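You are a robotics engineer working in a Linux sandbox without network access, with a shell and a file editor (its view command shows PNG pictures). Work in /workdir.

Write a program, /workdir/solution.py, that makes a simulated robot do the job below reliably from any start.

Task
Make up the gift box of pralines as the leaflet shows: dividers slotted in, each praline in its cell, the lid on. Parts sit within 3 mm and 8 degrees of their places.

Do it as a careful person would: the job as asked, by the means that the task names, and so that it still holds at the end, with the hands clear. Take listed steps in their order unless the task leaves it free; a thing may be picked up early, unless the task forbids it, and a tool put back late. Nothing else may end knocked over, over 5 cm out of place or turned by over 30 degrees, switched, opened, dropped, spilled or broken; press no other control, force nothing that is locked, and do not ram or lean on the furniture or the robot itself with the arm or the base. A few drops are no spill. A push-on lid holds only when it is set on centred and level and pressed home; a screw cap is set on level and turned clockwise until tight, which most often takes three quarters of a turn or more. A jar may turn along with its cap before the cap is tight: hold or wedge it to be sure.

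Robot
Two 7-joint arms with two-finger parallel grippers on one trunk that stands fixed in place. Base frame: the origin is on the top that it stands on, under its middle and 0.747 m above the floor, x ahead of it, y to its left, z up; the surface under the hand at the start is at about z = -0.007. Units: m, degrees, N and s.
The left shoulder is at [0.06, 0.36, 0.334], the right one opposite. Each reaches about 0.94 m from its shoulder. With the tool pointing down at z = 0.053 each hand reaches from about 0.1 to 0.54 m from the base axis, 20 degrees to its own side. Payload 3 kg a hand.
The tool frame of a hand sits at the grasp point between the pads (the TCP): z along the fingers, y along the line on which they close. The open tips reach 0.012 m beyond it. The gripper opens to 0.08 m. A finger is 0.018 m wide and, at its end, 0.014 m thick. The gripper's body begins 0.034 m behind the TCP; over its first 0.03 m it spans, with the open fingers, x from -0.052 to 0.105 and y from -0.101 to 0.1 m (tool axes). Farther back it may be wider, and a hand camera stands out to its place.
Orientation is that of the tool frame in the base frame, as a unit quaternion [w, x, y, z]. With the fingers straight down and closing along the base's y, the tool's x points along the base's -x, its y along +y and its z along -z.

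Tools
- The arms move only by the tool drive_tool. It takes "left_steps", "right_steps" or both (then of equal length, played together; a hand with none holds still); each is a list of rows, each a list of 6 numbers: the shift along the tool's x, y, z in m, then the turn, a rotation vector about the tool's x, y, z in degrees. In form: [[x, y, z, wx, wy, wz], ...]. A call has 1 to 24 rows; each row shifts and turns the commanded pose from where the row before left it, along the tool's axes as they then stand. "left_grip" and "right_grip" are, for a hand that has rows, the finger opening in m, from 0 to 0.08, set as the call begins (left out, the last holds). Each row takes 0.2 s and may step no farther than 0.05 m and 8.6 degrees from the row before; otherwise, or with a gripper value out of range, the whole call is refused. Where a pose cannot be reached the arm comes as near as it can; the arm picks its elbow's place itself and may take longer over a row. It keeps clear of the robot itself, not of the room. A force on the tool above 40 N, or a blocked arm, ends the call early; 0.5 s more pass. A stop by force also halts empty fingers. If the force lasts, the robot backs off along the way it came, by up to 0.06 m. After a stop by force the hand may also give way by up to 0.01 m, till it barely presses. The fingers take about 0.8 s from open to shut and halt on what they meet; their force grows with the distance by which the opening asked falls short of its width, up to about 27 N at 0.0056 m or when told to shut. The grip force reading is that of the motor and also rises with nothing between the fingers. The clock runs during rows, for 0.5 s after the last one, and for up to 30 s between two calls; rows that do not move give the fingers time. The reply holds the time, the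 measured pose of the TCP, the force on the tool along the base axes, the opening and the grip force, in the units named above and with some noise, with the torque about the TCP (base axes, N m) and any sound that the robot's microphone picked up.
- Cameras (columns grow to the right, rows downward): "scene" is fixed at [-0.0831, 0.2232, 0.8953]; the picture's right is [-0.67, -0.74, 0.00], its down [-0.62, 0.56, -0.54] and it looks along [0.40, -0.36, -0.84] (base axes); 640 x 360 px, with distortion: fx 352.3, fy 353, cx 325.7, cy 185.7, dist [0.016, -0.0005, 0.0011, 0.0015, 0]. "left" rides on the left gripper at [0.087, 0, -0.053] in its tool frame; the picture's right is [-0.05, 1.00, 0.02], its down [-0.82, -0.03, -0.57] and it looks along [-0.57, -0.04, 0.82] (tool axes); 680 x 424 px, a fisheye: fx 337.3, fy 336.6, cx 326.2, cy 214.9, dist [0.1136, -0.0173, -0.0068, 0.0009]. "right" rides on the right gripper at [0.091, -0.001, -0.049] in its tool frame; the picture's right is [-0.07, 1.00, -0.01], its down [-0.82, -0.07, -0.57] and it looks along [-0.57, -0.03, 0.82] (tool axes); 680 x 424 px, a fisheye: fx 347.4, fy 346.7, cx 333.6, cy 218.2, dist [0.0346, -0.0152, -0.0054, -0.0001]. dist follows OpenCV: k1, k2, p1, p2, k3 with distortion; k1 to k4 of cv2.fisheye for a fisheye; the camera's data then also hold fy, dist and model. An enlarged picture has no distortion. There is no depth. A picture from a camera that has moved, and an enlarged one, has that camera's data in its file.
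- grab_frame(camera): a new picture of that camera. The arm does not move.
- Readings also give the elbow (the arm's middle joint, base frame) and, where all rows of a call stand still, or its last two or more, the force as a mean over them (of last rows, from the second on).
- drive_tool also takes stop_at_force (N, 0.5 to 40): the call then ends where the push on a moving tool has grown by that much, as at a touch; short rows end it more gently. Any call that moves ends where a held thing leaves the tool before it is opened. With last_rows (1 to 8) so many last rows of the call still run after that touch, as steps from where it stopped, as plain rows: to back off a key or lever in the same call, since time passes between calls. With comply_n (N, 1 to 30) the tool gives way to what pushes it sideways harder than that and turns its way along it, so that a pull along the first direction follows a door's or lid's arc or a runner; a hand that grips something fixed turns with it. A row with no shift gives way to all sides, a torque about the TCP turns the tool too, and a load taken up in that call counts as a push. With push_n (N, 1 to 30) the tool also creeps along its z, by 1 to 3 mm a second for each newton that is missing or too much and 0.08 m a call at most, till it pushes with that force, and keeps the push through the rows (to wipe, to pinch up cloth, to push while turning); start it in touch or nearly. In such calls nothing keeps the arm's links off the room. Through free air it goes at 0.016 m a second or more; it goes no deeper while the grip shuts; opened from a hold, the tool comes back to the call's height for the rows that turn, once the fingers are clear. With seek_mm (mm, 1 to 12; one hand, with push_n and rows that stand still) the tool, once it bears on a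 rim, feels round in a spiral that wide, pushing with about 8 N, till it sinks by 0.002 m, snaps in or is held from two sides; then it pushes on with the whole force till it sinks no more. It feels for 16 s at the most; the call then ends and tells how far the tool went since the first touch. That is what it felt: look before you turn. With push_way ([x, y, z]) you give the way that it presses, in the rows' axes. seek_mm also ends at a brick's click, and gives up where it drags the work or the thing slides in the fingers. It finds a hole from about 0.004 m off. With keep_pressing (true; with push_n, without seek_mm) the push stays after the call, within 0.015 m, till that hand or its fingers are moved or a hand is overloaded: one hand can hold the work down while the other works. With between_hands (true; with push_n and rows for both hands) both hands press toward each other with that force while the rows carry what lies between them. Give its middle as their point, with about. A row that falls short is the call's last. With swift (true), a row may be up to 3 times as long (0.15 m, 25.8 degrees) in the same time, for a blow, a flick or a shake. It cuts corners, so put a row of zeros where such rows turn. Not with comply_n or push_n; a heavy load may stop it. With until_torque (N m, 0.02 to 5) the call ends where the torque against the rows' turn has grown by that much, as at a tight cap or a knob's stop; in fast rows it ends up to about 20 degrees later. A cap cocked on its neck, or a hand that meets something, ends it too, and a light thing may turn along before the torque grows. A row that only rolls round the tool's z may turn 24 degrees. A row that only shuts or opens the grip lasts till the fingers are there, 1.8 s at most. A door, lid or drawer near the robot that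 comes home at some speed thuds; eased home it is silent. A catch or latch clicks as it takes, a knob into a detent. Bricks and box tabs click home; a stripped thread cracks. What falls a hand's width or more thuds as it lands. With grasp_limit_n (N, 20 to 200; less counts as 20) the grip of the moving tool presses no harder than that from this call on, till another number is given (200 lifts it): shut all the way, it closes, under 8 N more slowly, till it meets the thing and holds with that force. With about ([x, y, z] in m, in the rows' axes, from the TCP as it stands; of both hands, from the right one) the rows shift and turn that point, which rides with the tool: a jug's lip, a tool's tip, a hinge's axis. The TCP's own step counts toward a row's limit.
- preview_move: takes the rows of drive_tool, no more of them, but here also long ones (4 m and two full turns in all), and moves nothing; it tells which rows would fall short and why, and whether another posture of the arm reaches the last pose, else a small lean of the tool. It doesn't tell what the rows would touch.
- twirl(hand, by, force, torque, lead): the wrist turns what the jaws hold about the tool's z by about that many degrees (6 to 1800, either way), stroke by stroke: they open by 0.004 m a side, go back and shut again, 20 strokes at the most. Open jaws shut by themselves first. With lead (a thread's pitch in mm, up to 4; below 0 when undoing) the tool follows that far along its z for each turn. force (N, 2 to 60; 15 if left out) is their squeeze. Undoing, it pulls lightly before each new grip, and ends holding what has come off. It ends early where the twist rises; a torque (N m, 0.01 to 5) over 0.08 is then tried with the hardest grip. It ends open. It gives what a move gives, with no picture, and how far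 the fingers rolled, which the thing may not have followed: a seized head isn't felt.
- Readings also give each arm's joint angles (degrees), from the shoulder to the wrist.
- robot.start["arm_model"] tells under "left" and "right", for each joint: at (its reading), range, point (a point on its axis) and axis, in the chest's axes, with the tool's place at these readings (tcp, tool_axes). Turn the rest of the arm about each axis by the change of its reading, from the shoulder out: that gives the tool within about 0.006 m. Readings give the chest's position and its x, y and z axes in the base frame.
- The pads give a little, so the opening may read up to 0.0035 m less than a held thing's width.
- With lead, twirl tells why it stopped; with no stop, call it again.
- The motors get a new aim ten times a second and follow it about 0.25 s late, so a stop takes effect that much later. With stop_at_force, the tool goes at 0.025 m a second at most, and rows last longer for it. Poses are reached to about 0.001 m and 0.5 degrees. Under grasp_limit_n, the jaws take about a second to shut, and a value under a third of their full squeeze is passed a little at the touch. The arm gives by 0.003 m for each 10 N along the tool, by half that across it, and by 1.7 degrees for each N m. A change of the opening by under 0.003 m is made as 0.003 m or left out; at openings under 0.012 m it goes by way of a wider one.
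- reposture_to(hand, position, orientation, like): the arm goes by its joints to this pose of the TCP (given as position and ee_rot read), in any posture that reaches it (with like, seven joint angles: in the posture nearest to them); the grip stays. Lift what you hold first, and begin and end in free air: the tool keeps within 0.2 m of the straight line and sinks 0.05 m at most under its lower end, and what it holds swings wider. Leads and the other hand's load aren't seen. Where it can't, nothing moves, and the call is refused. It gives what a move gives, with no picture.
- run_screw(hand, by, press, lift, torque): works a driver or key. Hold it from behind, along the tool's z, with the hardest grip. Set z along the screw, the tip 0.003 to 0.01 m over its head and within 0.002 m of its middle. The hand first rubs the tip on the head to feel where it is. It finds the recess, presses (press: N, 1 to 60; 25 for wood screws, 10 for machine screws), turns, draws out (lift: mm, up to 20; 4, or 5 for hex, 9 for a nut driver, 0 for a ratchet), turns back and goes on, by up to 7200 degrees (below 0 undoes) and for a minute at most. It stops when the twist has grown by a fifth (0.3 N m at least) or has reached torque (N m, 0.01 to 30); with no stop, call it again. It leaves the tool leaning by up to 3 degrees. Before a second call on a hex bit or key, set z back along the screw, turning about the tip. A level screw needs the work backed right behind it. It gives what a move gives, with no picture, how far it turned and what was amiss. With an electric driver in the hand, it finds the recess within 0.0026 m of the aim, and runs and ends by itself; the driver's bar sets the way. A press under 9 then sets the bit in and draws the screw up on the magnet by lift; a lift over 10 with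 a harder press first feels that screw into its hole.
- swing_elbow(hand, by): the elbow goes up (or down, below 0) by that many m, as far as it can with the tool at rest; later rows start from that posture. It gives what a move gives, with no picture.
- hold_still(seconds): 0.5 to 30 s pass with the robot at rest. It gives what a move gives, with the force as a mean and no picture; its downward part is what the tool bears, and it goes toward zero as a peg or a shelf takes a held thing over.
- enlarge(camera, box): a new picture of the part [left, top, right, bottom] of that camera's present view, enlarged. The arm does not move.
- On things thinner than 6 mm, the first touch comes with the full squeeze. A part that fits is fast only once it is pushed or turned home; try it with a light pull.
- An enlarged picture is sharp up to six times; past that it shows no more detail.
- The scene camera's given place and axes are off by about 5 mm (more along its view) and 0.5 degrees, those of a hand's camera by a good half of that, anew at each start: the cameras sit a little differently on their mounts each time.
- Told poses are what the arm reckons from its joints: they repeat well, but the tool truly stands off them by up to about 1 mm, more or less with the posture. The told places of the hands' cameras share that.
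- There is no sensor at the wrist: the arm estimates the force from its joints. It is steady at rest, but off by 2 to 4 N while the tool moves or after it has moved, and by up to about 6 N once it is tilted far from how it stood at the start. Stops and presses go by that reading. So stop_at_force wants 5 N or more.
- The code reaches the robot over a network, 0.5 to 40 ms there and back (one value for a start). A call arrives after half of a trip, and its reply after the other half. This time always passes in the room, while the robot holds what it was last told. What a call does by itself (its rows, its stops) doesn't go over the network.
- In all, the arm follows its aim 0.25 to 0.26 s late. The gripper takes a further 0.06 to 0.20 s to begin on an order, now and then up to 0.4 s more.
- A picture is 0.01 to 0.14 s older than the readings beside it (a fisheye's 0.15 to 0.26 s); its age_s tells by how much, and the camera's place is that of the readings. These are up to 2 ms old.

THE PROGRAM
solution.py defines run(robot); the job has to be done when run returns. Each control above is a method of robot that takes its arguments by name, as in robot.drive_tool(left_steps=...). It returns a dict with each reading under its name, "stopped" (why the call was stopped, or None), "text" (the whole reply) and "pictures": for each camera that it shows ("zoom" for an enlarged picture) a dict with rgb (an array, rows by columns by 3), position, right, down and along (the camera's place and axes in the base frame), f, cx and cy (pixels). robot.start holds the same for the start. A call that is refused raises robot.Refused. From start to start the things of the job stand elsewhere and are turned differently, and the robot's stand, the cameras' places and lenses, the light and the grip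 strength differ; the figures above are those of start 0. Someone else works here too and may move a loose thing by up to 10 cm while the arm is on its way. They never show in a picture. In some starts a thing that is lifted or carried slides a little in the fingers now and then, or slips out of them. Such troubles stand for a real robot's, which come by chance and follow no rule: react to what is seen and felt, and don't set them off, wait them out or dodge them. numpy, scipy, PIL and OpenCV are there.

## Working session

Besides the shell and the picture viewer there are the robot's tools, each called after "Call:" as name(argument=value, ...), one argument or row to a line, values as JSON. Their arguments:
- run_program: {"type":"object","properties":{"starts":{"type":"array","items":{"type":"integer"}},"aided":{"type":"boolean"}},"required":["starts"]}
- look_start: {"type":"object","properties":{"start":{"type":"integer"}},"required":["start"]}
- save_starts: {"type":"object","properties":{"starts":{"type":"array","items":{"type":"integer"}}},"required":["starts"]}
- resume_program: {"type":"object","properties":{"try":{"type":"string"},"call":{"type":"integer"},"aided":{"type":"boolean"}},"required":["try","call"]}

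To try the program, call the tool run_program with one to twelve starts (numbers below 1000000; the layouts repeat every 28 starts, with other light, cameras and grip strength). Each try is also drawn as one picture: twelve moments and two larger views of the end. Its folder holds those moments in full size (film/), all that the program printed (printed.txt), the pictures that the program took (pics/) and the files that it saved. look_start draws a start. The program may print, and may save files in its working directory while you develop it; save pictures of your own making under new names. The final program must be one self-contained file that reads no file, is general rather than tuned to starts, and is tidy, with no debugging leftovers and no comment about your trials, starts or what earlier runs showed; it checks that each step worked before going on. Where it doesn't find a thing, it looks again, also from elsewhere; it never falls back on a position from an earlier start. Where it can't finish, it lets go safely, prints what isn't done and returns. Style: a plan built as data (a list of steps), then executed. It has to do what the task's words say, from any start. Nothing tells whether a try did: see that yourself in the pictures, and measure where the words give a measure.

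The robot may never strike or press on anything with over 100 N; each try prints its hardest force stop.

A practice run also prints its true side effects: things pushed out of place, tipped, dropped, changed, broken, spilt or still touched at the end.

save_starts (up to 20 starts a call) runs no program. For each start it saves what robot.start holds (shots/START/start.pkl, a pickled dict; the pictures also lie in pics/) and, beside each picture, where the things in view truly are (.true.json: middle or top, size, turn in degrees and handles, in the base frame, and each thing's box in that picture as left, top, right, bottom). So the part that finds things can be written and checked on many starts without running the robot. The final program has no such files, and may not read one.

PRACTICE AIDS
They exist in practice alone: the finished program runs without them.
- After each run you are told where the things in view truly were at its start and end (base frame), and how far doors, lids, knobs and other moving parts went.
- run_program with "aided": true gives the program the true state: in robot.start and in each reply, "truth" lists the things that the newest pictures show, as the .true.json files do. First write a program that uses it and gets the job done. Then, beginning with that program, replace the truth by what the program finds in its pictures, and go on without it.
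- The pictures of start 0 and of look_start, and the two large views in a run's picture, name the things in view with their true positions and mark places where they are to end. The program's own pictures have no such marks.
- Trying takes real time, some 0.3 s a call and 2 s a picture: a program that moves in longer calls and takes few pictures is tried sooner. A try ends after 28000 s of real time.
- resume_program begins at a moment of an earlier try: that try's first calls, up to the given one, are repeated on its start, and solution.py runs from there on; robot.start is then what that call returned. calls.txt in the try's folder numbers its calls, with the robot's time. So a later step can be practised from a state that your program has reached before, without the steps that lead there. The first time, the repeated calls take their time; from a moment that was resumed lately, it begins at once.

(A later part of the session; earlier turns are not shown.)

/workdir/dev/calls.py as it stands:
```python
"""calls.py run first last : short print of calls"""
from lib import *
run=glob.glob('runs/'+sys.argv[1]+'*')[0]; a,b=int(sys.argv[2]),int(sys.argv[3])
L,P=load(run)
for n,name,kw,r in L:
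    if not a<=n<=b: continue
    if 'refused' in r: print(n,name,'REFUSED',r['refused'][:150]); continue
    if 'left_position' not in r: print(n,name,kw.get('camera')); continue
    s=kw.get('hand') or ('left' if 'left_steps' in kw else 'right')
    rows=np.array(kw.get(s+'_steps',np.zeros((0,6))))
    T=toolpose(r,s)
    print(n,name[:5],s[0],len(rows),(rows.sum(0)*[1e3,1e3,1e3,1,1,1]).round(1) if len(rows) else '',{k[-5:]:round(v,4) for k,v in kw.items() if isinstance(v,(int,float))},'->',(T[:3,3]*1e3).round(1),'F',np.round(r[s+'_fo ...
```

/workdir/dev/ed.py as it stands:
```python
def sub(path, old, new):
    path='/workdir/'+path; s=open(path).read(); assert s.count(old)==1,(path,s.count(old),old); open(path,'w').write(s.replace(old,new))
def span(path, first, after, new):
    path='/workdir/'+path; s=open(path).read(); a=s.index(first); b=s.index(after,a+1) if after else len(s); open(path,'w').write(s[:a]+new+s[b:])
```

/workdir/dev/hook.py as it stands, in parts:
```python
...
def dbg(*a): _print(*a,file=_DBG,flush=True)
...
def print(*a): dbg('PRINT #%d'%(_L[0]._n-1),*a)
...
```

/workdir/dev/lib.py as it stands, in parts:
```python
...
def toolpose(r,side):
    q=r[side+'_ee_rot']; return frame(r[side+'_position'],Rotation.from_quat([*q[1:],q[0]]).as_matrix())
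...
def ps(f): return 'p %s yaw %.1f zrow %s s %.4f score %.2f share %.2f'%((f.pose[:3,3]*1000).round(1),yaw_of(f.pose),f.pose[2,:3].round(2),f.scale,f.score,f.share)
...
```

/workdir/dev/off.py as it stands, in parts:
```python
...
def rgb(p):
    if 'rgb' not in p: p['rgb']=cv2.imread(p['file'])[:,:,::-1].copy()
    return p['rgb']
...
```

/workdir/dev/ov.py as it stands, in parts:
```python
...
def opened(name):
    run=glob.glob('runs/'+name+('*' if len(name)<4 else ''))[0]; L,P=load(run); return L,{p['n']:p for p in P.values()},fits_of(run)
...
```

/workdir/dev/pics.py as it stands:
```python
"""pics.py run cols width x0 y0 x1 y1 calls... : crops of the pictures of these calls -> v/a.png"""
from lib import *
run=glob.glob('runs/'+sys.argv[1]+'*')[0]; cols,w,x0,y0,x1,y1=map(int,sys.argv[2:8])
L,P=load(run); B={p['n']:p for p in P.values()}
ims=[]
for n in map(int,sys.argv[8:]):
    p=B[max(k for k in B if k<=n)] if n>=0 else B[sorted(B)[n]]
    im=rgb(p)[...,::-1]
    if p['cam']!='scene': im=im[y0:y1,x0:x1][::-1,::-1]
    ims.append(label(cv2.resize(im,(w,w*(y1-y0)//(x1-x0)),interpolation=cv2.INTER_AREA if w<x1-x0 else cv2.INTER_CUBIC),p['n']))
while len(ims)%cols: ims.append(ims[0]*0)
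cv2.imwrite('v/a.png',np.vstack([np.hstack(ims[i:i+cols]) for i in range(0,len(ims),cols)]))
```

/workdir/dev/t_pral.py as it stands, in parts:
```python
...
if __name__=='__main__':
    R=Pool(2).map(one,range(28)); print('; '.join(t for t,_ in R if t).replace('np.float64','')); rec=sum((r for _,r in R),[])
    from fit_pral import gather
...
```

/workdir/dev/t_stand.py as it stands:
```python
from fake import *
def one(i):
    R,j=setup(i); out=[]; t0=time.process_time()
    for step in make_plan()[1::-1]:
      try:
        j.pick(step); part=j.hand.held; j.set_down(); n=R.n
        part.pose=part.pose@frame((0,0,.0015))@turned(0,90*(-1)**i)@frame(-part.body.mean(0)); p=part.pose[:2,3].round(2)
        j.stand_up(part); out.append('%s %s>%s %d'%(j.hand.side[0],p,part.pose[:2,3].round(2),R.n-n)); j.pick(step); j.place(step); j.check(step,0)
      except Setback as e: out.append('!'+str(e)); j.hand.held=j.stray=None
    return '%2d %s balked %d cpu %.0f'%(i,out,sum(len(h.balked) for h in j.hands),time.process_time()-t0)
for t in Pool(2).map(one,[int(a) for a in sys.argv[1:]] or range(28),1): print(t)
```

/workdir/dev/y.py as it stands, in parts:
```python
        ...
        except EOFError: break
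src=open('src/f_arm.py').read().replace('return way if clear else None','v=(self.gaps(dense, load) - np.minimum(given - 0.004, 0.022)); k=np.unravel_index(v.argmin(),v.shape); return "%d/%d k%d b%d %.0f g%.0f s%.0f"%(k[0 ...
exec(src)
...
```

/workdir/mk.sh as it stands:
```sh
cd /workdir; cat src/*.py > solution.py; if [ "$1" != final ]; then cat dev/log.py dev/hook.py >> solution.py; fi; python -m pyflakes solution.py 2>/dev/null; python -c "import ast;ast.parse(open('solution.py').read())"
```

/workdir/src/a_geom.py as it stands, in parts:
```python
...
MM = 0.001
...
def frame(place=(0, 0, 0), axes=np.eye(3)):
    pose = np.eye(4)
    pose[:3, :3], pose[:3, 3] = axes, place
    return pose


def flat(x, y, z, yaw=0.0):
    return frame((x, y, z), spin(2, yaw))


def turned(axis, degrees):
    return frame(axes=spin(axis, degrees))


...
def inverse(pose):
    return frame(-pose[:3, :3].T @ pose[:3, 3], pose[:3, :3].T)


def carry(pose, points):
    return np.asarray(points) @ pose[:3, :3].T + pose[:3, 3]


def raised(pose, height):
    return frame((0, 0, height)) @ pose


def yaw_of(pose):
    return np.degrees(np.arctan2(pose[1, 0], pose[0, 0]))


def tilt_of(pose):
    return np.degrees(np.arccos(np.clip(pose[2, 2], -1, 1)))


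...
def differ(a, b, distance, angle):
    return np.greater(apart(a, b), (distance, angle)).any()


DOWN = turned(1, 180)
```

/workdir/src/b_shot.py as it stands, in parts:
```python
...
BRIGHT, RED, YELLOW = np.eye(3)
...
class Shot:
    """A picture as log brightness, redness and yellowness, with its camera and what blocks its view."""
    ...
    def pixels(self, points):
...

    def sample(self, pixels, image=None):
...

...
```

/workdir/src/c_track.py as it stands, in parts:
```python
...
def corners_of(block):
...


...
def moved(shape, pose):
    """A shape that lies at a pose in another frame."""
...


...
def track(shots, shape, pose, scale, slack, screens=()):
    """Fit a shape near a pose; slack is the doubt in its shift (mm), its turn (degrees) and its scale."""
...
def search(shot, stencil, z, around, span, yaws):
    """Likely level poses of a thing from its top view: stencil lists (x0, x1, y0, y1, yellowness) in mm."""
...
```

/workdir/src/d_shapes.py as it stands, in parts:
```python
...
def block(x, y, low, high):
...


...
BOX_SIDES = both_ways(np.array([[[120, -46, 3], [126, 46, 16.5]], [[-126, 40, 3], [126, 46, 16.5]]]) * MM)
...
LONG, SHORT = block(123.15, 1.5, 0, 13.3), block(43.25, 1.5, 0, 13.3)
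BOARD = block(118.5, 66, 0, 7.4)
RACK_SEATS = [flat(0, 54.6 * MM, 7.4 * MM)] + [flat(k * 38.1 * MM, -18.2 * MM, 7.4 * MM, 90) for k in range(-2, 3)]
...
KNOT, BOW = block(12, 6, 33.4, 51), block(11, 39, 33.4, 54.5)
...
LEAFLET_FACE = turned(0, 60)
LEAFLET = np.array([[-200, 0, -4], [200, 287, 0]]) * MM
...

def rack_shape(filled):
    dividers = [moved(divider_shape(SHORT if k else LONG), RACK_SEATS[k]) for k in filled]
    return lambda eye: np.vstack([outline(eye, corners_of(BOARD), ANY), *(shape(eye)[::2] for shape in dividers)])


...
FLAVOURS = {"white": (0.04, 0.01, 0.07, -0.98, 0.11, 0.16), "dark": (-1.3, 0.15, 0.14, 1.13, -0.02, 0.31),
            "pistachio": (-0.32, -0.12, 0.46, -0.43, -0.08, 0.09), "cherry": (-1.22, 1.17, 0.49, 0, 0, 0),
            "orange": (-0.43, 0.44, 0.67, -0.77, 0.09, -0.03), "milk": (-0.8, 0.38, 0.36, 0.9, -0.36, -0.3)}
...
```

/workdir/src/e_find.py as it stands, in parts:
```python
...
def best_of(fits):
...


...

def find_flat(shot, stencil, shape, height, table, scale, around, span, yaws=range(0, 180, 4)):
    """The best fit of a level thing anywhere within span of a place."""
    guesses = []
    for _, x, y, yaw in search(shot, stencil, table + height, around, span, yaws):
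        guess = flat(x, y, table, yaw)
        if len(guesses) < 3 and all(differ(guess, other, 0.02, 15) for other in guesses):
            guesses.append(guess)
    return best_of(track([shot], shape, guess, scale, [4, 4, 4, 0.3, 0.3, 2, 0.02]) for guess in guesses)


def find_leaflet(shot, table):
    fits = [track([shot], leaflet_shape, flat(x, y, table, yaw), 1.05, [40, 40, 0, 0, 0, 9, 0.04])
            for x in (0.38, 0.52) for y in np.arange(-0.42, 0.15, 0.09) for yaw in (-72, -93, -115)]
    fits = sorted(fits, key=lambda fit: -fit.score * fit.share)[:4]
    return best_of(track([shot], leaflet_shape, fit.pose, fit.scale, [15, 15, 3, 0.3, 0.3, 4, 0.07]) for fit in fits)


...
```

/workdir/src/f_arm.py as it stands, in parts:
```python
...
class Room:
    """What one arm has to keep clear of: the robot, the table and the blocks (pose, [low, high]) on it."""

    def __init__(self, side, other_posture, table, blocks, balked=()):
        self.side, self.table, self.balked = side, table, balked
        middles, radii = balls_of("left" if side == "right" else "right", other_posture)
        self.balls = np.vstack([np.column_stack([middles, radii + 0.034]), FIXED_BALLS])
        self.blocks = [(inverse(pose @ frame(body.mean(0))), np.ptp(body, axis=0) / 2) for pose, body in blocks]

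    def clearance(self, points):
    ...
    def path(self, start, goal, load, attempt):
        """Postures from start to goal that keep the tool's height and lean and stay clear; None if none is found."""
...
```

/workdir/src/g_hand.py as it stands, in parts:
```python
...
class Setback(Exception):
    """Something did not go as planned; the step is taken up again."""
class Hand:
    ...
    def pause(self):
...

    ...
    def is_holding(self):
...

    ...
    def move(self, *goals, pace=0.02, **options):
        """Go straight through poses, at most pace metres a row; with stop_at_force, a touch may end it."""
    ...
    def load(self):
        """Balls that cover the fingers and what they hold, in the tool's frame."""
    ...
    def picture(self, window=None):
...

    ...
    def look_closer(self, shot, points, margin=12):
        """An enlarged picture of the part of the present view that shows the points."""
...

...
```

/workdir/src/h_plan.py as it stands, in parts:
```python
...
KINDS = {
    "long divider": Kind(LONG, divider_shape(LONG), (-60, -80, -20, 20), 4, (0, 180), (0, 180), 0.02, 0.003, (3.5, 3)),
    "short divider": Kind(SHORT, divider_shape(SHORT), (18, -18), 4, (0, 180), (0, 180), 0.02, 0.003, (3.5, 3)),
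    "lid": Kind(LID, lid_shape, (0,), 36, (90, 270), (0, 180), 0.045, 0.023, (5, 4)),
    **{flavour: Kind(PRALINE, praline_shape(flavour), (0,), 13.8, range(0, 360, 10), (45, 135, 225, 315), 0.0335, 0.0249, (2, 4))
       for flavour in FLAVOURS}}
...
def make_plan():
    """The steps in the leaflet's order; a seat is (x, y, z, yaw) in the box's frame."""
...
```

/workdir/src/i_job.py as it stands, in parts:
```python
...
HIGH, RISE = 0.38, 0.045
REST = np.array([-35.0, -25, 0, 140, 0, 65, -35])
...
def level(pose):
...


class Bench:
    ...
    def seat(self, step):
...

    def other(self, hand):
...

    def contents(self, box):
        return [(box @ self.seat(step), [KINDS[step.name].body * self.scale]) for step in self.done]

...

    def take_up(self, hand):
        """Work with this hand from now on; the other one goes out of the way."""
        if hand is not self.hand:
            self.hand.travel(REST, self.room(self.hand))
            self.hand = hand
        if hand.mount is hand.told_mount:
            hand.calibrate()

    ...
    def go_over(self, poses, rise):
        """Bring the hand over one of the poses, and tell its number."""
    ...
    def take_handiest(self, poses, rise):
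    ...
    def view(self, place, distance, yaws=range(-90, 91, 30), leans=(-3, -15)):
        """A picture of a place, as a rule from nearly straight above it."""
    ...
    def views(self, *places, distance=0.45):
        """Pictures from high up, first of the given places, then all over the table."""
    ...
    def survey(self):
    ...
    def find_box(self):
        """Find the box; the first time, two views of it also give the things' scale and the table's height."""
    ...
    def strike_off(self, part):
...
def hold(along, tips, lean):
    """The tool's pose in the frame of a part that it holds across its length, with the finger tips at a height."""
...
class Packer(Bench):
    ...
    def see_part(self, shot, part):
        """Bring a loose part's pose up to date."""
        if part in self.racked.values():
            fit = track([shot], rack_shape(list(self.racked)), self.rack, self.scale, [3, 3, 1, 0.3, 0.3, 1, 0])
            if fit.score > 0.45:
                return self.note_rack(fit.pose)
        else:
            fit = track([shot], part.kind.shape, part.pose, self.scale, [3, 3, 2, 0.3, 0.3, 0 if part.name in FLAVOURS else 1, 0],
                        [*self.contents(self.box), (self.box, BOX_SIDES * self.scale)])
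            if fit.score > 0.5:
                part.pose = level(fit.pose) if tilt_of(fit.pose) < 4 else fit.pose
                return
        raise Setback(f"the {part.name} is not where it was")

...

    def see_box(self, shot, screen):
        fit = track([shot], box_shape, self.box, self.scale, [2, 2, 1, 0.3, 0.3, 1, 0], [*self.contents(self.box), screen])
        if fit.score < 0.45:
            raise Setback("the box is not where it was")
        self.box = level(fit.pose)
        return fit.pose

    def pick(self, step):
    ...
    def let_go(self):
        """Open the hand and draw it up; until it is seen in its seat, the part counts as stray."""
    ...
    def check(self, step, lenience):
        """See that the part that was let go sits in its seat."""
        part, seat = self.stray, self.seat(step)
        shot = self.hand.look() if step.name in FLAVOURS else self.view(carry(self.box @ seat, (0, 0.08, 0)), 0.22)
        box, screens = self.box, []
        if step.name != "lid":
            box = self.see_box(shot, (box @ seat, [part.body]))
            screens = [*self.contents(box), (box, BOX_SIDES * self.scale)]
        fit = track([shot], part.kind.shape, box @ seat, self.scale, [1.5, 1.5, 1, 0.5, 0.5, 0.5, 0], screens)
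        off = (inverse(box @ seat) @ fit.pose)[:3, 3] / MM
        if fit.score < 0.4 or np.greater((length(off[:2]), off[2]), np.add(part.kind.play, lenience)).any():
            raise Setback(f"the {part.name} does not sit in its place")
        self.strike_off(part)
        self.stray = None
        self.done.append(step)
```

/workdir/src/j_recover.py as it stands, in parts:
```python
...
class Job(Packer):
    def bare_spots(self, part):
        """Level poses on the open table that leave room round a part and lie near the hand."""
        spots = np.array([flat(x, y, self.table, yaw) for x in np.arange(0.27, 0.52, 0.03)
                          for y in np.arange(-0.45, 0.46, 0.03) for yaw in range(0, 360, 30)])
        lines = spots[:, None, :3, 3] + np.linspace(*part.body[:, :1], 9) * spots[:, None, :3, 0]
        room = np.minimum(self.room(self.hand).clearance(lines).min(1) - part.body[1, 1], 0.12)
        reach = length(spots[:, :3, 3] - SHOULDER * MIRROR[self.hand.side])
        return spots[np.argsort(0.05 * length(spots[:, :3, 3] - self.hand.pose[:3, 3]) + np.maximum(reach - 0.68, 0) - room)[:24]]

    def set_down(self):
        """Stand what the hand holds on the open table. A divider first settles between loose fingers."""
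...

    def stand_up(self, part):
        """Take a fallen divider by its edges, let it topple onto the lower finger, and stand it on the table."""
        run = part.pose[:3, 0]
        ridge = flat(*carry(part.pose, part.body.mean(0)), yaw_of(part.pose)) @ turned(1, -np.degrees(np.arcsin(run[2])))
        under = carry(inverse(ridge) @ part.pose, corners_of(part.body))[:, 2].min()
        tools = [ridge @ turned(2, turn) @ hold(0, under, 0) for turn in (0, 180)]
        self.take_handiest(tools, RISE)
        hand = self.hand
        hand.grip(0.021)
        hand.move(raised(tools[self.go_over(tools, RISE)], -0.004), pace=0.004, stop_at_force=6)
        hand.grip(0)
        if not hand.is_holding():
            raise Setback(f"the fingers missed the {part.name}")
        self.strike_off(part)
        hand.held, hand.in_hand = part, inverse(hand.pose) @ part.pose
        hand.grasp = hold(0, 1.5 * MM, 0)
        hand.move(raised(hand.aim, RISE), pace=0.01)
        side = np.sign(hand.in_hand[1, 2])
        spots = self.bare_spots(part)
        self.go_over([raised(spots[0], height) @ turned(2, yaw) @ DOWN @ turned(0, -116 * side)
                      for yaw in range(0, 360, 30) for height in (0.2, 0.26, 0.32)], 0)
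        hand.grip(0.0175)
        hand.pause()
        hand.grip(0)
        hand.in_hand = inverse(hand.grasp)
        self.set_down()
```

View /workdir/v/a.png

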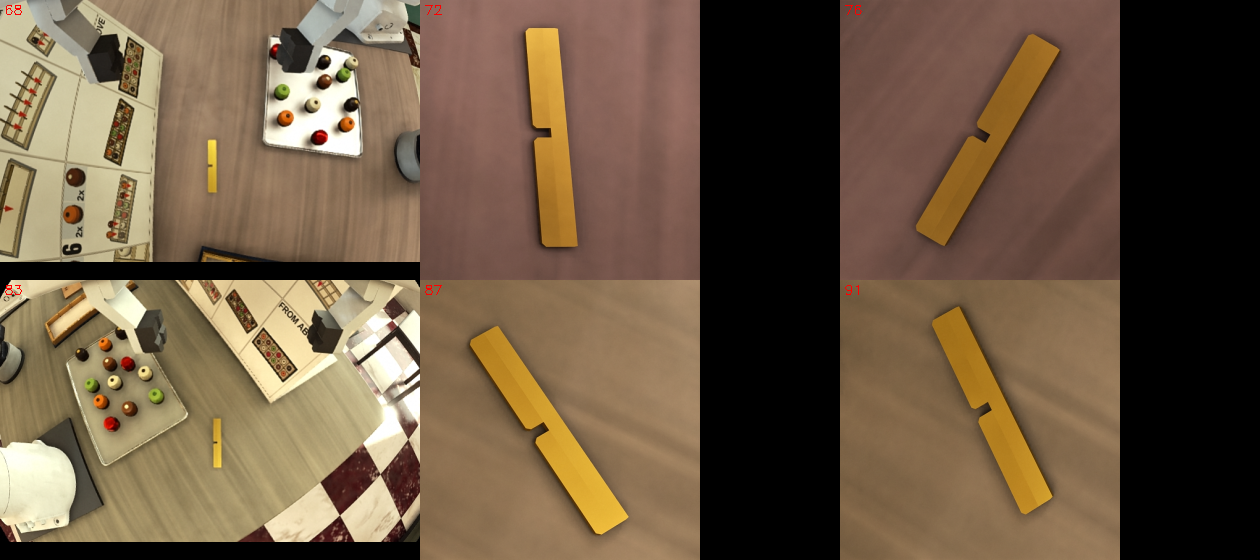

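```bash
cd /workdir/dev; python - <<'E'
from ed import *
sub('src/f_arm.py','''the table and the blocks (pose, [low, high]) on it."""''','''the table and the things (pose, blocks) on it."""''')
sub('src/f_arm.py','table, blocks, balked=()):','table, things, balked=()):')
sub('src/f_arm.py','for pose, body in blocks]','for pose, blocks in things for body in blocks]')
span('src/i_job.py','    def contents(self, box):','    def take_up','''    def things(self, but=None):
        """The box and the parts in and round it, but for one, as (pose, blocks)."""
        parts = [(part.pose, part.name) for part in self.loose if part is not but]
        parts += [(self.box @ self.seat(step), step.name) for step in self.done]
        things = [(pose, np.array([KINDS[name].body] + [BOW] * (name == "lid"))) for pose, name in parts]
        return [(pose, blocks * self.scale) for pose, blocks in [(self.box, BOX_SIDES), *things] if pose is not None]

    def room(self, hand):
        things = [(pose, [body * self.scale]) for pose, body in ((self.box, block(131, 51, 0, 30)), (self.rack, BOARD)) if pose is not None]
        if self.leaflet is not None:
            things.append((self.leaflet.pose @ LEAFLET_FACE, [LEAFLET * self.leaflet.scale * [1.02, 1.02, 35]]))
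        return Room(hand.side, self.other(hand).posture if hand is self.hand else REST, self.table, things + self.things(), hand.balked)

''')
sub('src/i_job.py','''0 if part.name in FLAVOURS else 1, 0],
                        [*self.contents(self.box), (self.box, BOX_SIDES * self.scale)])''','''0 if part.name in FLAVOURS else 1, 0], self.things(part))''')
sub('src/i_job.py','''    def see_box(self, shot, screen):
        fit = track([shot], box_shape, self.box, self.scale, [2, 2, 1, 0.3, 0.3, 1, 0], [*self.contents(self.box), screen])''','''    def see_box(self, shot, *screens):
        fit = track([shot], box_shape, self.box, self.scale, [2, 2, 1, 0.3, 0.3, 1, 0], [*self.things()[1:], *screens])''')
sub('src/i_job.py','''        box, screens = self.box, []
        if step.name != "lid":
            box = self.see_box(shot, (box @ seat, [part.body]))
            screens = [*self.contents(box), (box, BOX_SIDES * self.scale)]
''','''        box, screens = (self.box, []) if step.name == "lid" else (self.see_box(shot), self.things(part))
''')
sub('src/d_shapes.py','''def rack_shape(filled):''','''def notch_spots(body):
    """Spots in a divider's middle plane that lie in its notches."""
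    along, height = (np.arange(-80, 81, 40), 10.5) if body is LONG else ([0], 2.8)
    return np.array([(x + dx, 0, height + dz) for x in along for dx in (-0.7, 0, 0.7) for dz in (-1, 0, 1)]) * MM


def rack_shape(filled):''')
span('src/e_find.py','def find_flat','def find_leaflet','''def likely_poses(shot, stencil, z, around, span, yaws=range(0, 180, 4), count=3):
    poses = []
    for _, x, y, yaw in search(shot, stencil, z, around, span, yaws):
        if all(differ(flat(x, y, z, yaw), other, 0.02, 15) for other in poses):
            poses.append(flat(x, y, z, yaw))
    return poses[:count]


def find_flat(shot, stencil, shape, height, table, scale, *scope):
    """The best fit of a level thing anywhere within a span of a place."""
    return best_of(track([shot], shape, raised(guess, -height), scale, [4, 4, 4, 0.3, 0.3, 2, 0.02])
                   for guess in likely_poses(shot, stencil, table + height, *scope))


''')
span('src/j_recover.py','        spots = np.array([flat(','        lines =','''        spots = np.array([flat(x, y, self.table, yaw) for x in np.arange(0.27, 0.52, 0.03)
                          for y in np.arange(-0.45, 0.46, 0.03) for yaw in range(0, 360, 30) if np.hypot(x, y) < 0.57])
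''')
span('src/j_recover.py','    def stand_up',None,'''    def find_stray(self):
        """Look for the stray part round where it was last, however it lies, and measure it from three sides."""
        part = self.stray
        middle = frame(part.body.mean(0))
        shape = moved(part.kind.shape, frame(-part.kind.body.mean(0)))
        screens = [(pose, np.sort(blocks, 1) + [[-1.5 * MM], [1.5 * MM]]) for pose, blocks in self.things(part)]
        for shot, place in self.views(part.pose[:2, 3], distance=0.35):
            shot.screens += screens
            half = part.body[1, 0] / MM
            guesses = likely_poses(shot, [(-half - 9, half + 9, -15, 15, 0), (-half, half, -6, 6, 1)], self.table + 0.008, place, 0.24, count=6)
            fit = best_of(track([shot], shape, guess @ turned(0, roll), self.scale, [4, 6, 6, 20, 6, 6, 0])
                          for guess in (part.pose @ middle, *guesses) for roll in (0, 90))
            if fit.score * np.sqrt(fit.share) < 0.4:
                continue
            shots = []
            for side in (0, 1, -1):
                shot = self.view(carry(level(fit.pose), (0, 0.09 * side, 0)), 0.24) if side else shot
                shots.append(self.hand.look_closer(shot, carry(fit.pose, corners_of(part.body)), 30))
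            fit = best_of(track(shots, shape, fit.pose @ turned(0, roll), self.scale, [2, 3, 3, 20, 4, 4, 0], screens) for roll in (0, 45, 90, 135))
            if fit.score * np.sqrt(fit.share) < 0.4:
                continue
            poses = [fit.pose @ turned(0, roll) @ inverse(middle) for roll in (0, 180)]
            part.pose = min(poses, key=lambda pose: tilt_of(pose) if abs(pose[2, 2]) > 0.85 else sum(
                shot.sample(shot.pixels(carry(pose, notch_spots(part.kind.body) * self.scale))).mean(0) @ (YELLOW + 0.3 * BRIGHT) for shot in shots))
            self.strike_off(part)
            self.loose.append(part)
            return
        raise Setback(f"the {part.name} was not found again")

    def stand_up(self):
        """Take a fallen divider by its edges, let it topple onto the lower finger, and stand it on the table."""
        part = self.stray
        ridge = flat(*carry(part.pose, part.body.mean(0)), yaw_of(part.pose)) @ turned(1, -np.degrees(np.arcsin(part.pose[2, 0])))
        under = carry(inverse(ridge) @ part.pose, corners_of(part.body))[:, 2].min()
        tools = [ridge @ turned(2, turn) @ hold(0, under, 0) for turn in (0, 180)]
        self.take_handiest(tools, RISE)
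        hand = self.hand
        hand.grip(0.021)
        tool = tools[self.go_over(tools, RISE)]
        hand.move(raised(tool, 0.025))
        hand.move(raised(tool, -0.004), pace=0.004, stop_at_force=6)
        hand.grip(0)
        if not hand.is_holding():
            raise Setback(f"the fingers missed the {part.name}")
        self.strike_off(part)
        hand.held, hand.in_hand = part, inverse(hand.pose) @ part.pose
        hand.grasp = hold(0, 1.5 * MM, 0)
        hand.move(raised(hand.aim, RISE), pace=0.01)
        side = np.sign(hand.in_hand[1, 2])
        spot = self.bare_spots(part)[0]
        self.go_over([raised(spot, height) @ turned(2, yaw) @ DOWN @ turned(0, -116 * side)
                      for yaw in range(0, 360, 30) for height in (0.2, 0.26, 0.32)], 0)
        hand.grip(0.0175)
        hand.pause()
        hand.grip(0)
        hand.in_hand = inverse(hand.grasp)
        self.set_down()

    def clear_hand(self):
        """Leave the working hand empty and over the things; what it still holds is set down first."""
        hand = self.hand
        hand.pause()
        if hand.held is not None and hand.is_holding():
            hand.move(raised(hand.aim, RISE), pace=0.01)
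            self.set_down()
        else:
            self.let_go()

    def recover(self, step):
        """After a setback, look anew at what a step needs, and right what has fallen over."""
        self.clear_hand()
        self.find_box()
        if self.stray is None:
            return (self.find_pralines if step.name in FLAVOURS else self.find_lid if step.name == "lid" else self.find_dividers)()
        for _ in range(4):
            self.find_stray()
            if tilt_of(self.stray.pose) < 20:
                return
            self.stand_up()
        raise Setback(f"the {step.name} does not stand up")

    def carry_out(self, step):
        for attempt in range(5):
            try:
                if attempt:
                    self.recover(step)
                self.pick(step)
                self.place(step)
                return self.check(step, 0.3 * attempt)
            except Setback as setback:
                print(f"The {step.name} is tried again: {setback}.")
        raise Setback(f"the {step.name} could not be put in its place")


def run(robot):
    job, plan = Job(robot), make_plan()
    try:
        job.survey()
        for step in plan:
            job.carry_out(step)
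    except Setback as setback:
        print(f"Stopped, as {setback}. Not done: {', '.join(step.name for step in plan if step not in job.done)}.")
        job.clear_hand()
''')
E
cd /workdir; cat > dev/probe_stand.py <<'E'

def _run(robot):
    job=Job(robot); job.survey()
    for step in make_plan()[:2]:
        job.pick(step); h=job.hand; part=h.held
        tools=[raised(s,.022)@turned(0,22)@h.grasp for s in job.bare_spots(part)]
        job.go_over(tools,0.02); h.move(raised(h.aim,-.03),pace=.005,stop_at_force=6); h.grip(.05); job.let_go()
        job.find_stray(); dbg('!! pose',part.pose[:3,3],part.pose[2,:3])
        g=Hand.grip
        def grip(self,o): g(self,o); self.picture(); dbg('!! #%d grip %.4f -> %.4f %.1f'%(robot._n-1,o,self.opening,self.squeeze),self.pose[:3,3])
        Hand.grip=grip
        try: job.stand_up()
        finally: Hand.grip=g
        job.find_stray(); dbg('!! pose',part.pose[:3,3],part.pose[2,:3])
        job.carry_out(step)
E
python - <<'E'
import sys; sys.path.insert(0,'/workdir/dev')
from lib import *
# which way does the roll go?  part's up = +tool y (side=+1) must end up pointing upward, fingers up
T=DOWN@turned(0,-116); print('tool y up',T[2,1],'tool z up',T[2,2])
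E
cat > dev/t_stray.py <<'E'
"""offline find_stray on the three views of run 030"""
from ov import *
ims=[]
for r,ks in (('030_start1',(68,72,76)),('030_start9',(83,87,91))):
    L,B,F=opened(r); cam=B[ks[0]]['cam']; e=[e for e in F if B[max(k for k in B if k<=e[0])]['cam']==cam][-1]; mount=inverse(e[7])@e[6]; sc=e[3]
    S=[]
    for k in ks: p=B[k]; rgb(p); S.append(Shot(p,toolpose(p['last'],cam),mount,.08))
    table=float([l.split()[3] for l in open('runs/'+r+'/dbg.txt') if l.startswith('scale')][0])
    shape=moved(KINDS['short divider'].shape,frame(-SHORT.mean(0))); half=43; t0=time.time()
    G=likely_poses(S[0],[(-half - 9, half + 9, -15, 15, 0), (-half, half, -6, 6, 1)],table+.008,S[0].eye,.24,count=6)
    fits=[track(S[:1],shape,g@turned(0,roll),sc,[4,6,6,20,6,6,0]) for g in G for roll in (0,90)]; print([round(f.score,2) for f in fits]); f=best_of(fits); print(ps(f))
    fits=[track(S,shape,f.pose@turned(0,roll),sc,[2,3,3,20,4,4,0]) for roll in (0,45,90,135)]
    for f in fits: print(ps(f))
    print(table,time.time()-t0)
E
python dev/t_stray.py | sed 's/np.float64//g' | head -c 2500
```

```text
tool y up 0.8987940462991669 tool z up 0.4383711467890775
[(0.89), (0.91), (0.93), (0.93), (0.6), (0.78), (0.24), (0.42), (0.49), (0.38), (0.59), (0.46)]
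p [418.1   4.    5.8] yaw 89.4 zrow [0.02 1.   0.04] s 0.9859 score 0.91 share 1.00
p [419.1   3.3   1.7] yaw 90.2 zrow [-0.01  1.    0.04] s 0.9859 score 0.85 share 1.00
p [419.4   3.4   2.6] yaw 90.2 zrow [-0.01  0.94 -0.35] s 0.9859 score 0.80 share 1.00
p [418.1   3.2  -0.5] yaw 90.2 zrow [-0.01  0.64 -0.77] s 0.9859 score 0.65 share 1.00
p [418.9   3.4   2.2] yaw 90.3 zrow [-0.01 -0.95 -0.33] s 0.9859 score 0.79 share 1.00
-0.0001 1.3619616031646729
[(0.81), (0.85), (0.5), (0.48), (0.77), (0.78), (0.73), (0.74), (0.37), (0.31), (0.81), (0.85)]
p [ 397.  -451.9   -2.1] yaw 61.6 zrow [-0.05  1.    0.02] s 1.0115 score 0.85 share 1.00
p [ 396.6 -450.4   -5.6] yaw 60.5 zrow [0.01 0.99 0.12] s 1.0115 score 0.85 share 1.00
p [ 396.4 -450.3   -6.4] yaw 60.9 zrow [-0.02  0.91 -0.42] s 1.0115 score 0.62 share 1.00
p [ 397.7 -451.5   -8.9] yaw 60.4 zrow [ 0.   -0.54 -0.84] s 1.0115 score 0.64 share 1.00
p [ 396.2 -450.3   -5.2] yaw 60.3 zrow [-0.   -0.93 -0.36] s 1.0115 score 0.81 share 1.00
-0.0062 1.5086956024169922
```

```bash
cd /workdir; sed -i 's/j.stand_up(part)/j.stand_up()/' dev/t_stand.py; python dev/t_stand.py 9 1 | head -c 600; N=3 python dev/fake.py 9 | head -c 600; sh mk.sh; cat dev/probe_stand.py >> solution.py; python dev/replay.py 030_start9 | tail -5; tail -3 /tmp/replay/dbg.txt | cut -c1-200
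```

```text
 9 ['r [ 0.43 -0.15]>[ 0.33 -0.45] 24', 'r [ 0.43 -0.21]>[ 0.33 -0.45] 25'] balked 0 cpu 8
 1 ['l [0.3  0.05]>[ 0.39 -0.  ] 21', 'l [0.27 0.07]>[ 0.42 -0.15] 24'] balked 0 cpu 9
 9 rrr |  balked 0 calls 84 cpu 3
diverged at call 58 of 106: drive_tool
#55 pick long divider cpu 21
#55 choose long divider cpu 21
    right [0.3306 0.2418 0.0013] lean -0 [ 47.  35.  17. 113. -17.  34. -21.]
```

Call:
run_program(
  starts=[9],
  aided=true,
)

```text
start 9: the program ran to its end; ended at 335 s after 293 calls; force stops 0; side effects: none; picture: runs/031_start9/film.png
truly, at the start (base frame, m): long praline box middle [0.282, 0.018, 0.002], turned -170.0 degrees; long gold divider middle [0.328, 0.24, 0.007], turned -84.0 degrees; short gold divider middle [0.249, 0.31, 0.007], turned -84.0 degrees; short gold divider middle [0.253, 0.272, 0.007], turned -84.0 degrees; short gold divider middle [0.256, 0.233, 0.007], turned -84.0 degrees; short gold divider middle [0.26, 0.195, 0.007], turned -84.0 degrees; short gold divider middle [0.264, 0.157, 0.007], turned -84.0 degrees; dark praline middle [0.234, -0.144, 0.01], turned 165.0 degrees; white praline middle [0.344, -0.272, 0.01], turned 165.0 degrees; cherry praline middle [0.245, -0.328, 0.01], turned -41.0 degrees; pistachio praline middle [0.343, -0.324, 0.01], turned -162.0 degrees; milk praline middle [0.288, -0.32, 0.01], turned 61.0 degrees; orange praline middle [0.242, -0.277, 0.01], turned 104.0 degrees; dark praline middle [0.335, -0.147, 0.01], turned 96.0 degrees; white praline middle [0.283, -0.256, 0.01], turned 32.0 degrees; cherry praline middle [0.321, -0.231, 0.01], turned 16.0 degrees
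truly, at the end (base frame, m): long praline box middle [0.282, 0.018, 0.002], turned -170.0 degrees; long gold divider middle [0.461, -0.299, -0.006], turned 90.0 degrees; short gold divider middle [0.249, 0.31, 0.007], turned -84.0 degrees; short gold divider middle [0.253, 0.272, 0.007], turned -84.0 degrees; short gold divider middle [0.256, 0.233, 0.007], turned -84.0 degrees; short gold divider middle [0.26, 0.195, 0.007], turned -84.0 degrees; short gold divider middle [0.264, 0.157, 0.007], turned -84.0 degrees; dark praline middle [0.234, -0.144, 0.01], turned 165.0 degrees; white praline middle [0.344, -0.272, 0.01], turned 165.0 degrees; cherry praline middle [0.245, -0.328, 0.01], turned -41.0 degrees; pistachio praline middle [0.343, -0.324, 0.01], turned -162.0 degrees; milk praline middle [0.288, -0.32, 0.01], turned 61.0 degrees; orange praline middle [0.242, -0.277, 0.01], turned 104.0 degrees; dark praline middle [0.335, -0.147, 0.01], turned 96.0 degrees; white praline middle [0.283, -0.256, 0.01], turned 32.0 degrees; cherry praline middle [0.321, -0.231, 0.01], turned 16.0 degrees
END: Setback('the long divider could not be put in its place')
```

```bash
cd /workdir; sed -n '/#55 pick/,$p' runs/031_start9/dbg.txt | grep -v 'find_stray p\|good?\|find_box' | cut -c1-150 | head -42; grep 'find_stray p' runs/031_start9/dbg.txt | cut -c1-150 | sed -n 15,18p
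```

```text
#55 pick long divider cpu 18
#55 choose long divider cpu 18
    right [0.3309 0.2426 0.0014] lean -0 [ 46.  36.  17. 113. -18.  34. -21.]
   #59 see_part p [274.1 235.7  -7.2] yaw -84.36 tilt [-0.14 -0.25] s 1.0121 score 0.65 share 0.76
   #61 see_part p [274.7 234.4  -5.9] yaw -84.52 tilt [-0.4  -0.16] s 1.0121 score 0.61 share 0.57
   #65 see_held [-0.6 -0.3  0.3  0.  -0.1  0.1] score 0.80 share 0.34
#77 find_stray  cpu 20
!! pose [ 0.3279 -0.462  -0.0051] [ 0.0006  0.9806 -0.1958]
#90 stand_up  cpu 23
!! #91 grip 0.0210 -> 0.0214 0.1 [ 0.44   -0.524   0.1453]
!! #97 grip 0.0000 -> 0.0128 34.1 [ 0.3312 -0.4681  0.0051]
!! #106 grip 0.0175 -> 0.0179 0.1 [ 0.2697 -0.4502  0.2541]
!! #109 grip 0.0000 -> 0.0000 26.9 [ 0.2697 -0.4502  0.254 ]
#110 set_down  cpu 24
!! #116 grip 0.0035 -> 0.0038 0.1 [ 0.4196 -0.3602  0.0074]
!! #118 grip 0.0000 -> 0.0000 25.8 [ 0.4196 -0.3602  0.0074]
!! #120 grip 0.0100 -> 0.0099 0.1 [ 0.4196 -0.3602  0.0073]
#122 find_stray  cpu 25
!! pose [ 0.1878 -0.2463 -0.0008] [ 0.0005 -0.3675  0.93  ]
#145 pick long divider cpu 28
#145 choose long divider cpu 28
    right [ 0.1878 -0.2463 -0.0008] lean -10 [ -39.  -32.  104.  160. -148.  -14.  -53.]
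   #155 see_part p [ 187.9 -246.7   -0.2] yaw 91.91 tilt [-21.04  -0.68] s 1.0121 score 0.22 share 1.00
!! #155 pick: the long divider is not where it was
PRINT #155 The long divider is tried again: the long divider is not where it was.
#156 recover long divider cpu 31
   #171 calibrate p [399.5 597.3 357.9] yaw -179.95 tilt [ 0.23 -0.09] s 1.0000 score 0.91 share 1.00
   #171 calibrate p [399.5 597.3 357.9] yaw -179.95 tilt [ 0.23 -0.09] s 1.0000 score 0.91 share 1.00
   #171 calibrate p [399.5 597.3 357.9] yaw -179.95 tilt [ 0.22 -0.08] s 1.0000 score 0.91 share 1.00
#180 find_stray  cpu 34
#198 pick long divider cpu 38
#198 choose long divider cpu 38
    left [ 0.1869 -0.248  -0.0128] lean -0 [ 60.  30.  15. 126.  -3.  28. -12.]
   #205 see_part p [ 192.  -246.4  -13.2] yaw 91.64 tilt [ 6.49 -0.64] s 1.0121 score 0.26 share 0.89
!! #205 pick: the long divider is not where it was
PRINT #205 The long divider is tried again: the long divider is not where it was.
#206 recover long divider cpu 41
#217 find_stray  cpu 43
#236 pick long divider cpu 46
#236 choose long divider cpu 46
    right [ 0.1872 -0.2549  0.0013] lean -10 [111.  18. -24. 161. 143. -14.  34.]
   #244 see_part p [ 187.2 -255.     1.5] yaw 91.68 tilt [-14.81  -0.99] s 1.0121 score 0.25 share 1.00
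   #89 find_stray p [ 331.4 -468.3   -5.6] yaw 27.78 tilt [ 26.56 -50.43] s 1.0121 score 0.82 share 0.95
   #89 find_stray p [ 330.9 -467.9   -6.4] yaw 27.79 tilt [ 26.2  -49.71] s 1.0121 score 0.84 share 0.95
   #89 find_stray p [ 331.5 -468.3   -5.3] yaw 27.77 tilt [ 24.01 -45.67] s 1.0121 score 0.83 share 0.95
   #89 find_stray p [ 331.5 -467.8   -5.1] yaw 27.80 tilt [-23.45  44.49] s 1.0121 score 0.75 share 0.95
```

```bash
cd /workdir; python dev/calls.py 031_start9 98 108 | cut -c1-170; python dev/pics.py 031_start9 3 420 0 0 680 424 97 106 109 126 132 144
```

```text
98 drive r 6 [  0.1  -0.1 -45.    0.    0.    0. ] {} -> [ 330.7 -467.9   49.3] F [-0. -0. -0.] o 0.0128  
99 repos r 0  {} -> [ 368.8 -506.9   87.3] F [ 0.  0. -1.] o 0.0128  
100 repos r 0  {} -> [ 364.5 -539.3  124.4] F [1. 0. 0.] o 0.0128  
101 repos r 0  {} -> [ 311.5 -557.5  157.8] F [1. 1. 0.] o 0.0128  
102 repos r 0  {} -> [ 256.9 -538.3  194.5] F [1. 1. 1.] o 0.0128  
103 repos r 0  {} -> [ 251.4 -489.1  231.1] F [1. 0. 3.] o 0.0128  
104 repos r 0  {} -> [ 269.8 -450.1  254.2] F [1. 0. 3.] o 0.0128  
105 drive r 1 [0. 0. 0. 0. 0. 0.] {'_grip': 0.0175} -> [ 269.7 -450.2  254.1] F [2. 0. 3.] o 0.0179  
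106 grab_frame right
107 hold_ r 0  {'conds': 0.5} -> [ 269.7 -450.2  254.1] F [2. 0. 3.] o 0.0179  
108 drive r 1 [0. 0. 0. 0. 0. 0.] {'_grip': 0.0} -> [ 269.7 -450.2  254. ] F [2. 0. 3.] o 0.0  
```

View /workdir/v/a.png

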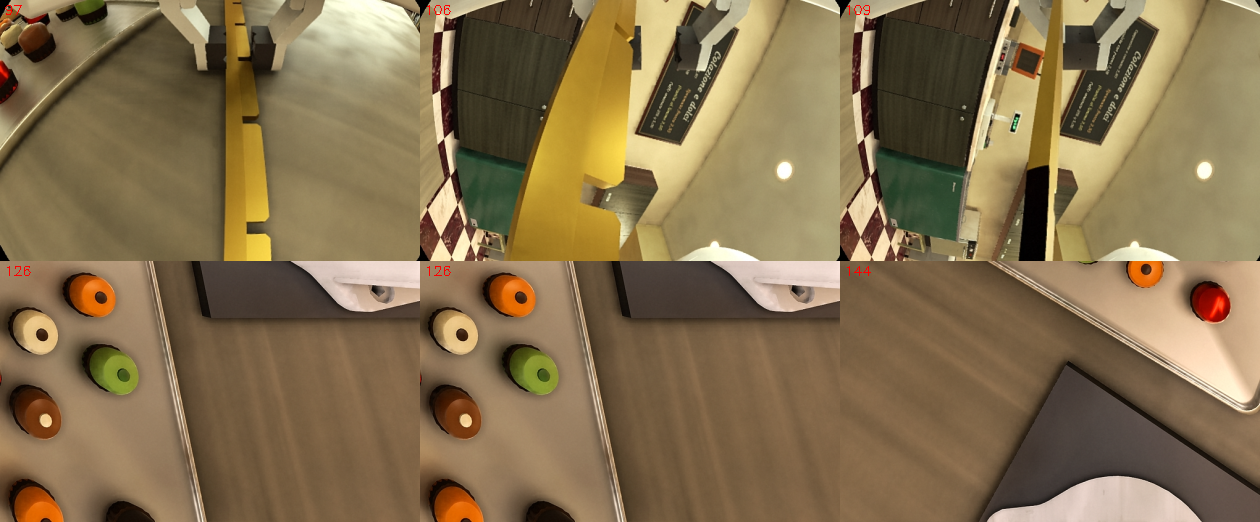

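```bash
cd /workdir
cat > dev/x.py <<'E'
from ov import *
LY=pickle.load(open('dev/layouts.pkl','rb'))
def white(shot):
    fingers = np.array([[8.85 * MM, side * (shot.opening / 2 + y * MM), z * MM] for side in (1, -1) for y, z in ((12, -4), (12, 0), (12, 4), (14, -9), (18, -14))])
    return np.median(shot.sample(shot.pixels(carry(shot.tool,fingers))),0)
R=[]
for i in range(28):
    T,P=survey(i); s=shot(P[0]); d=LY[i]; sc=d['scale']; w=white(s)
    f=track([s],rack_shape(range(6)),d['rack'],sc,[4,4,4,.3,.3,1,0])
    g=[np.median(s.sample(s.pixels(carry(f.pose@frame(RACK_SEATS[k][:3,3]*sc,RACK_SEATS[k][:3,:3]),np.linspace((-.04,0,.007),(.04,0,.007),15)))),0)-w for k in range(6)]
    b=np.median(s.sample(s.pixels(carry(f.pose,np.linspace((-.1,.04,.007),(.1,.04,.007),15)))),0)-w
    pts,t,seen=s.plan(f.pose[:2,3]-.2,f.pose[:2,3]+.2,d['z'],.005); t=np.median(t[seen],0)-w
    R.append([np.min(g,0)[2],np.max(g,0)[2],np.mean(g,0)[1],b[2],t[2]])
print('gold min, max, red, board, table'); print(np.percentile(R,[0,10,50,90,100],axis=0).round(2))
L,B,F=opened('031_start9'); print([k for k in B if 120<k<220 and 'zoom' not in B[k]['file']])
E
python dev/x.py; grep -n "find_stray" runs/031_start9/dbg.txt | awk '{print $2}' | uniq | tr '\n' ' '
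```

```text
gold min, max, red, board, table
[[0.41 0.52 0.17 0.2  0.07]
 [0.44 0.61 0.18 0.31 0.08]
 [0.6  0.84 0.22 0.39 0.15]
 [0.68 0.97 0.31 0.54 0.25]
 [0.75 1.1  0.34 0.61 0.29]]
[125, 138, 143, 155, 170, 175, 178, 186, 191, 196, 205, 212, 215]
find_stray #80 #89 find_stray #125 #144 find_stray #186 #197 find_stray #223 #235 find_stray #262 #272 find_stray #285 #290 
```

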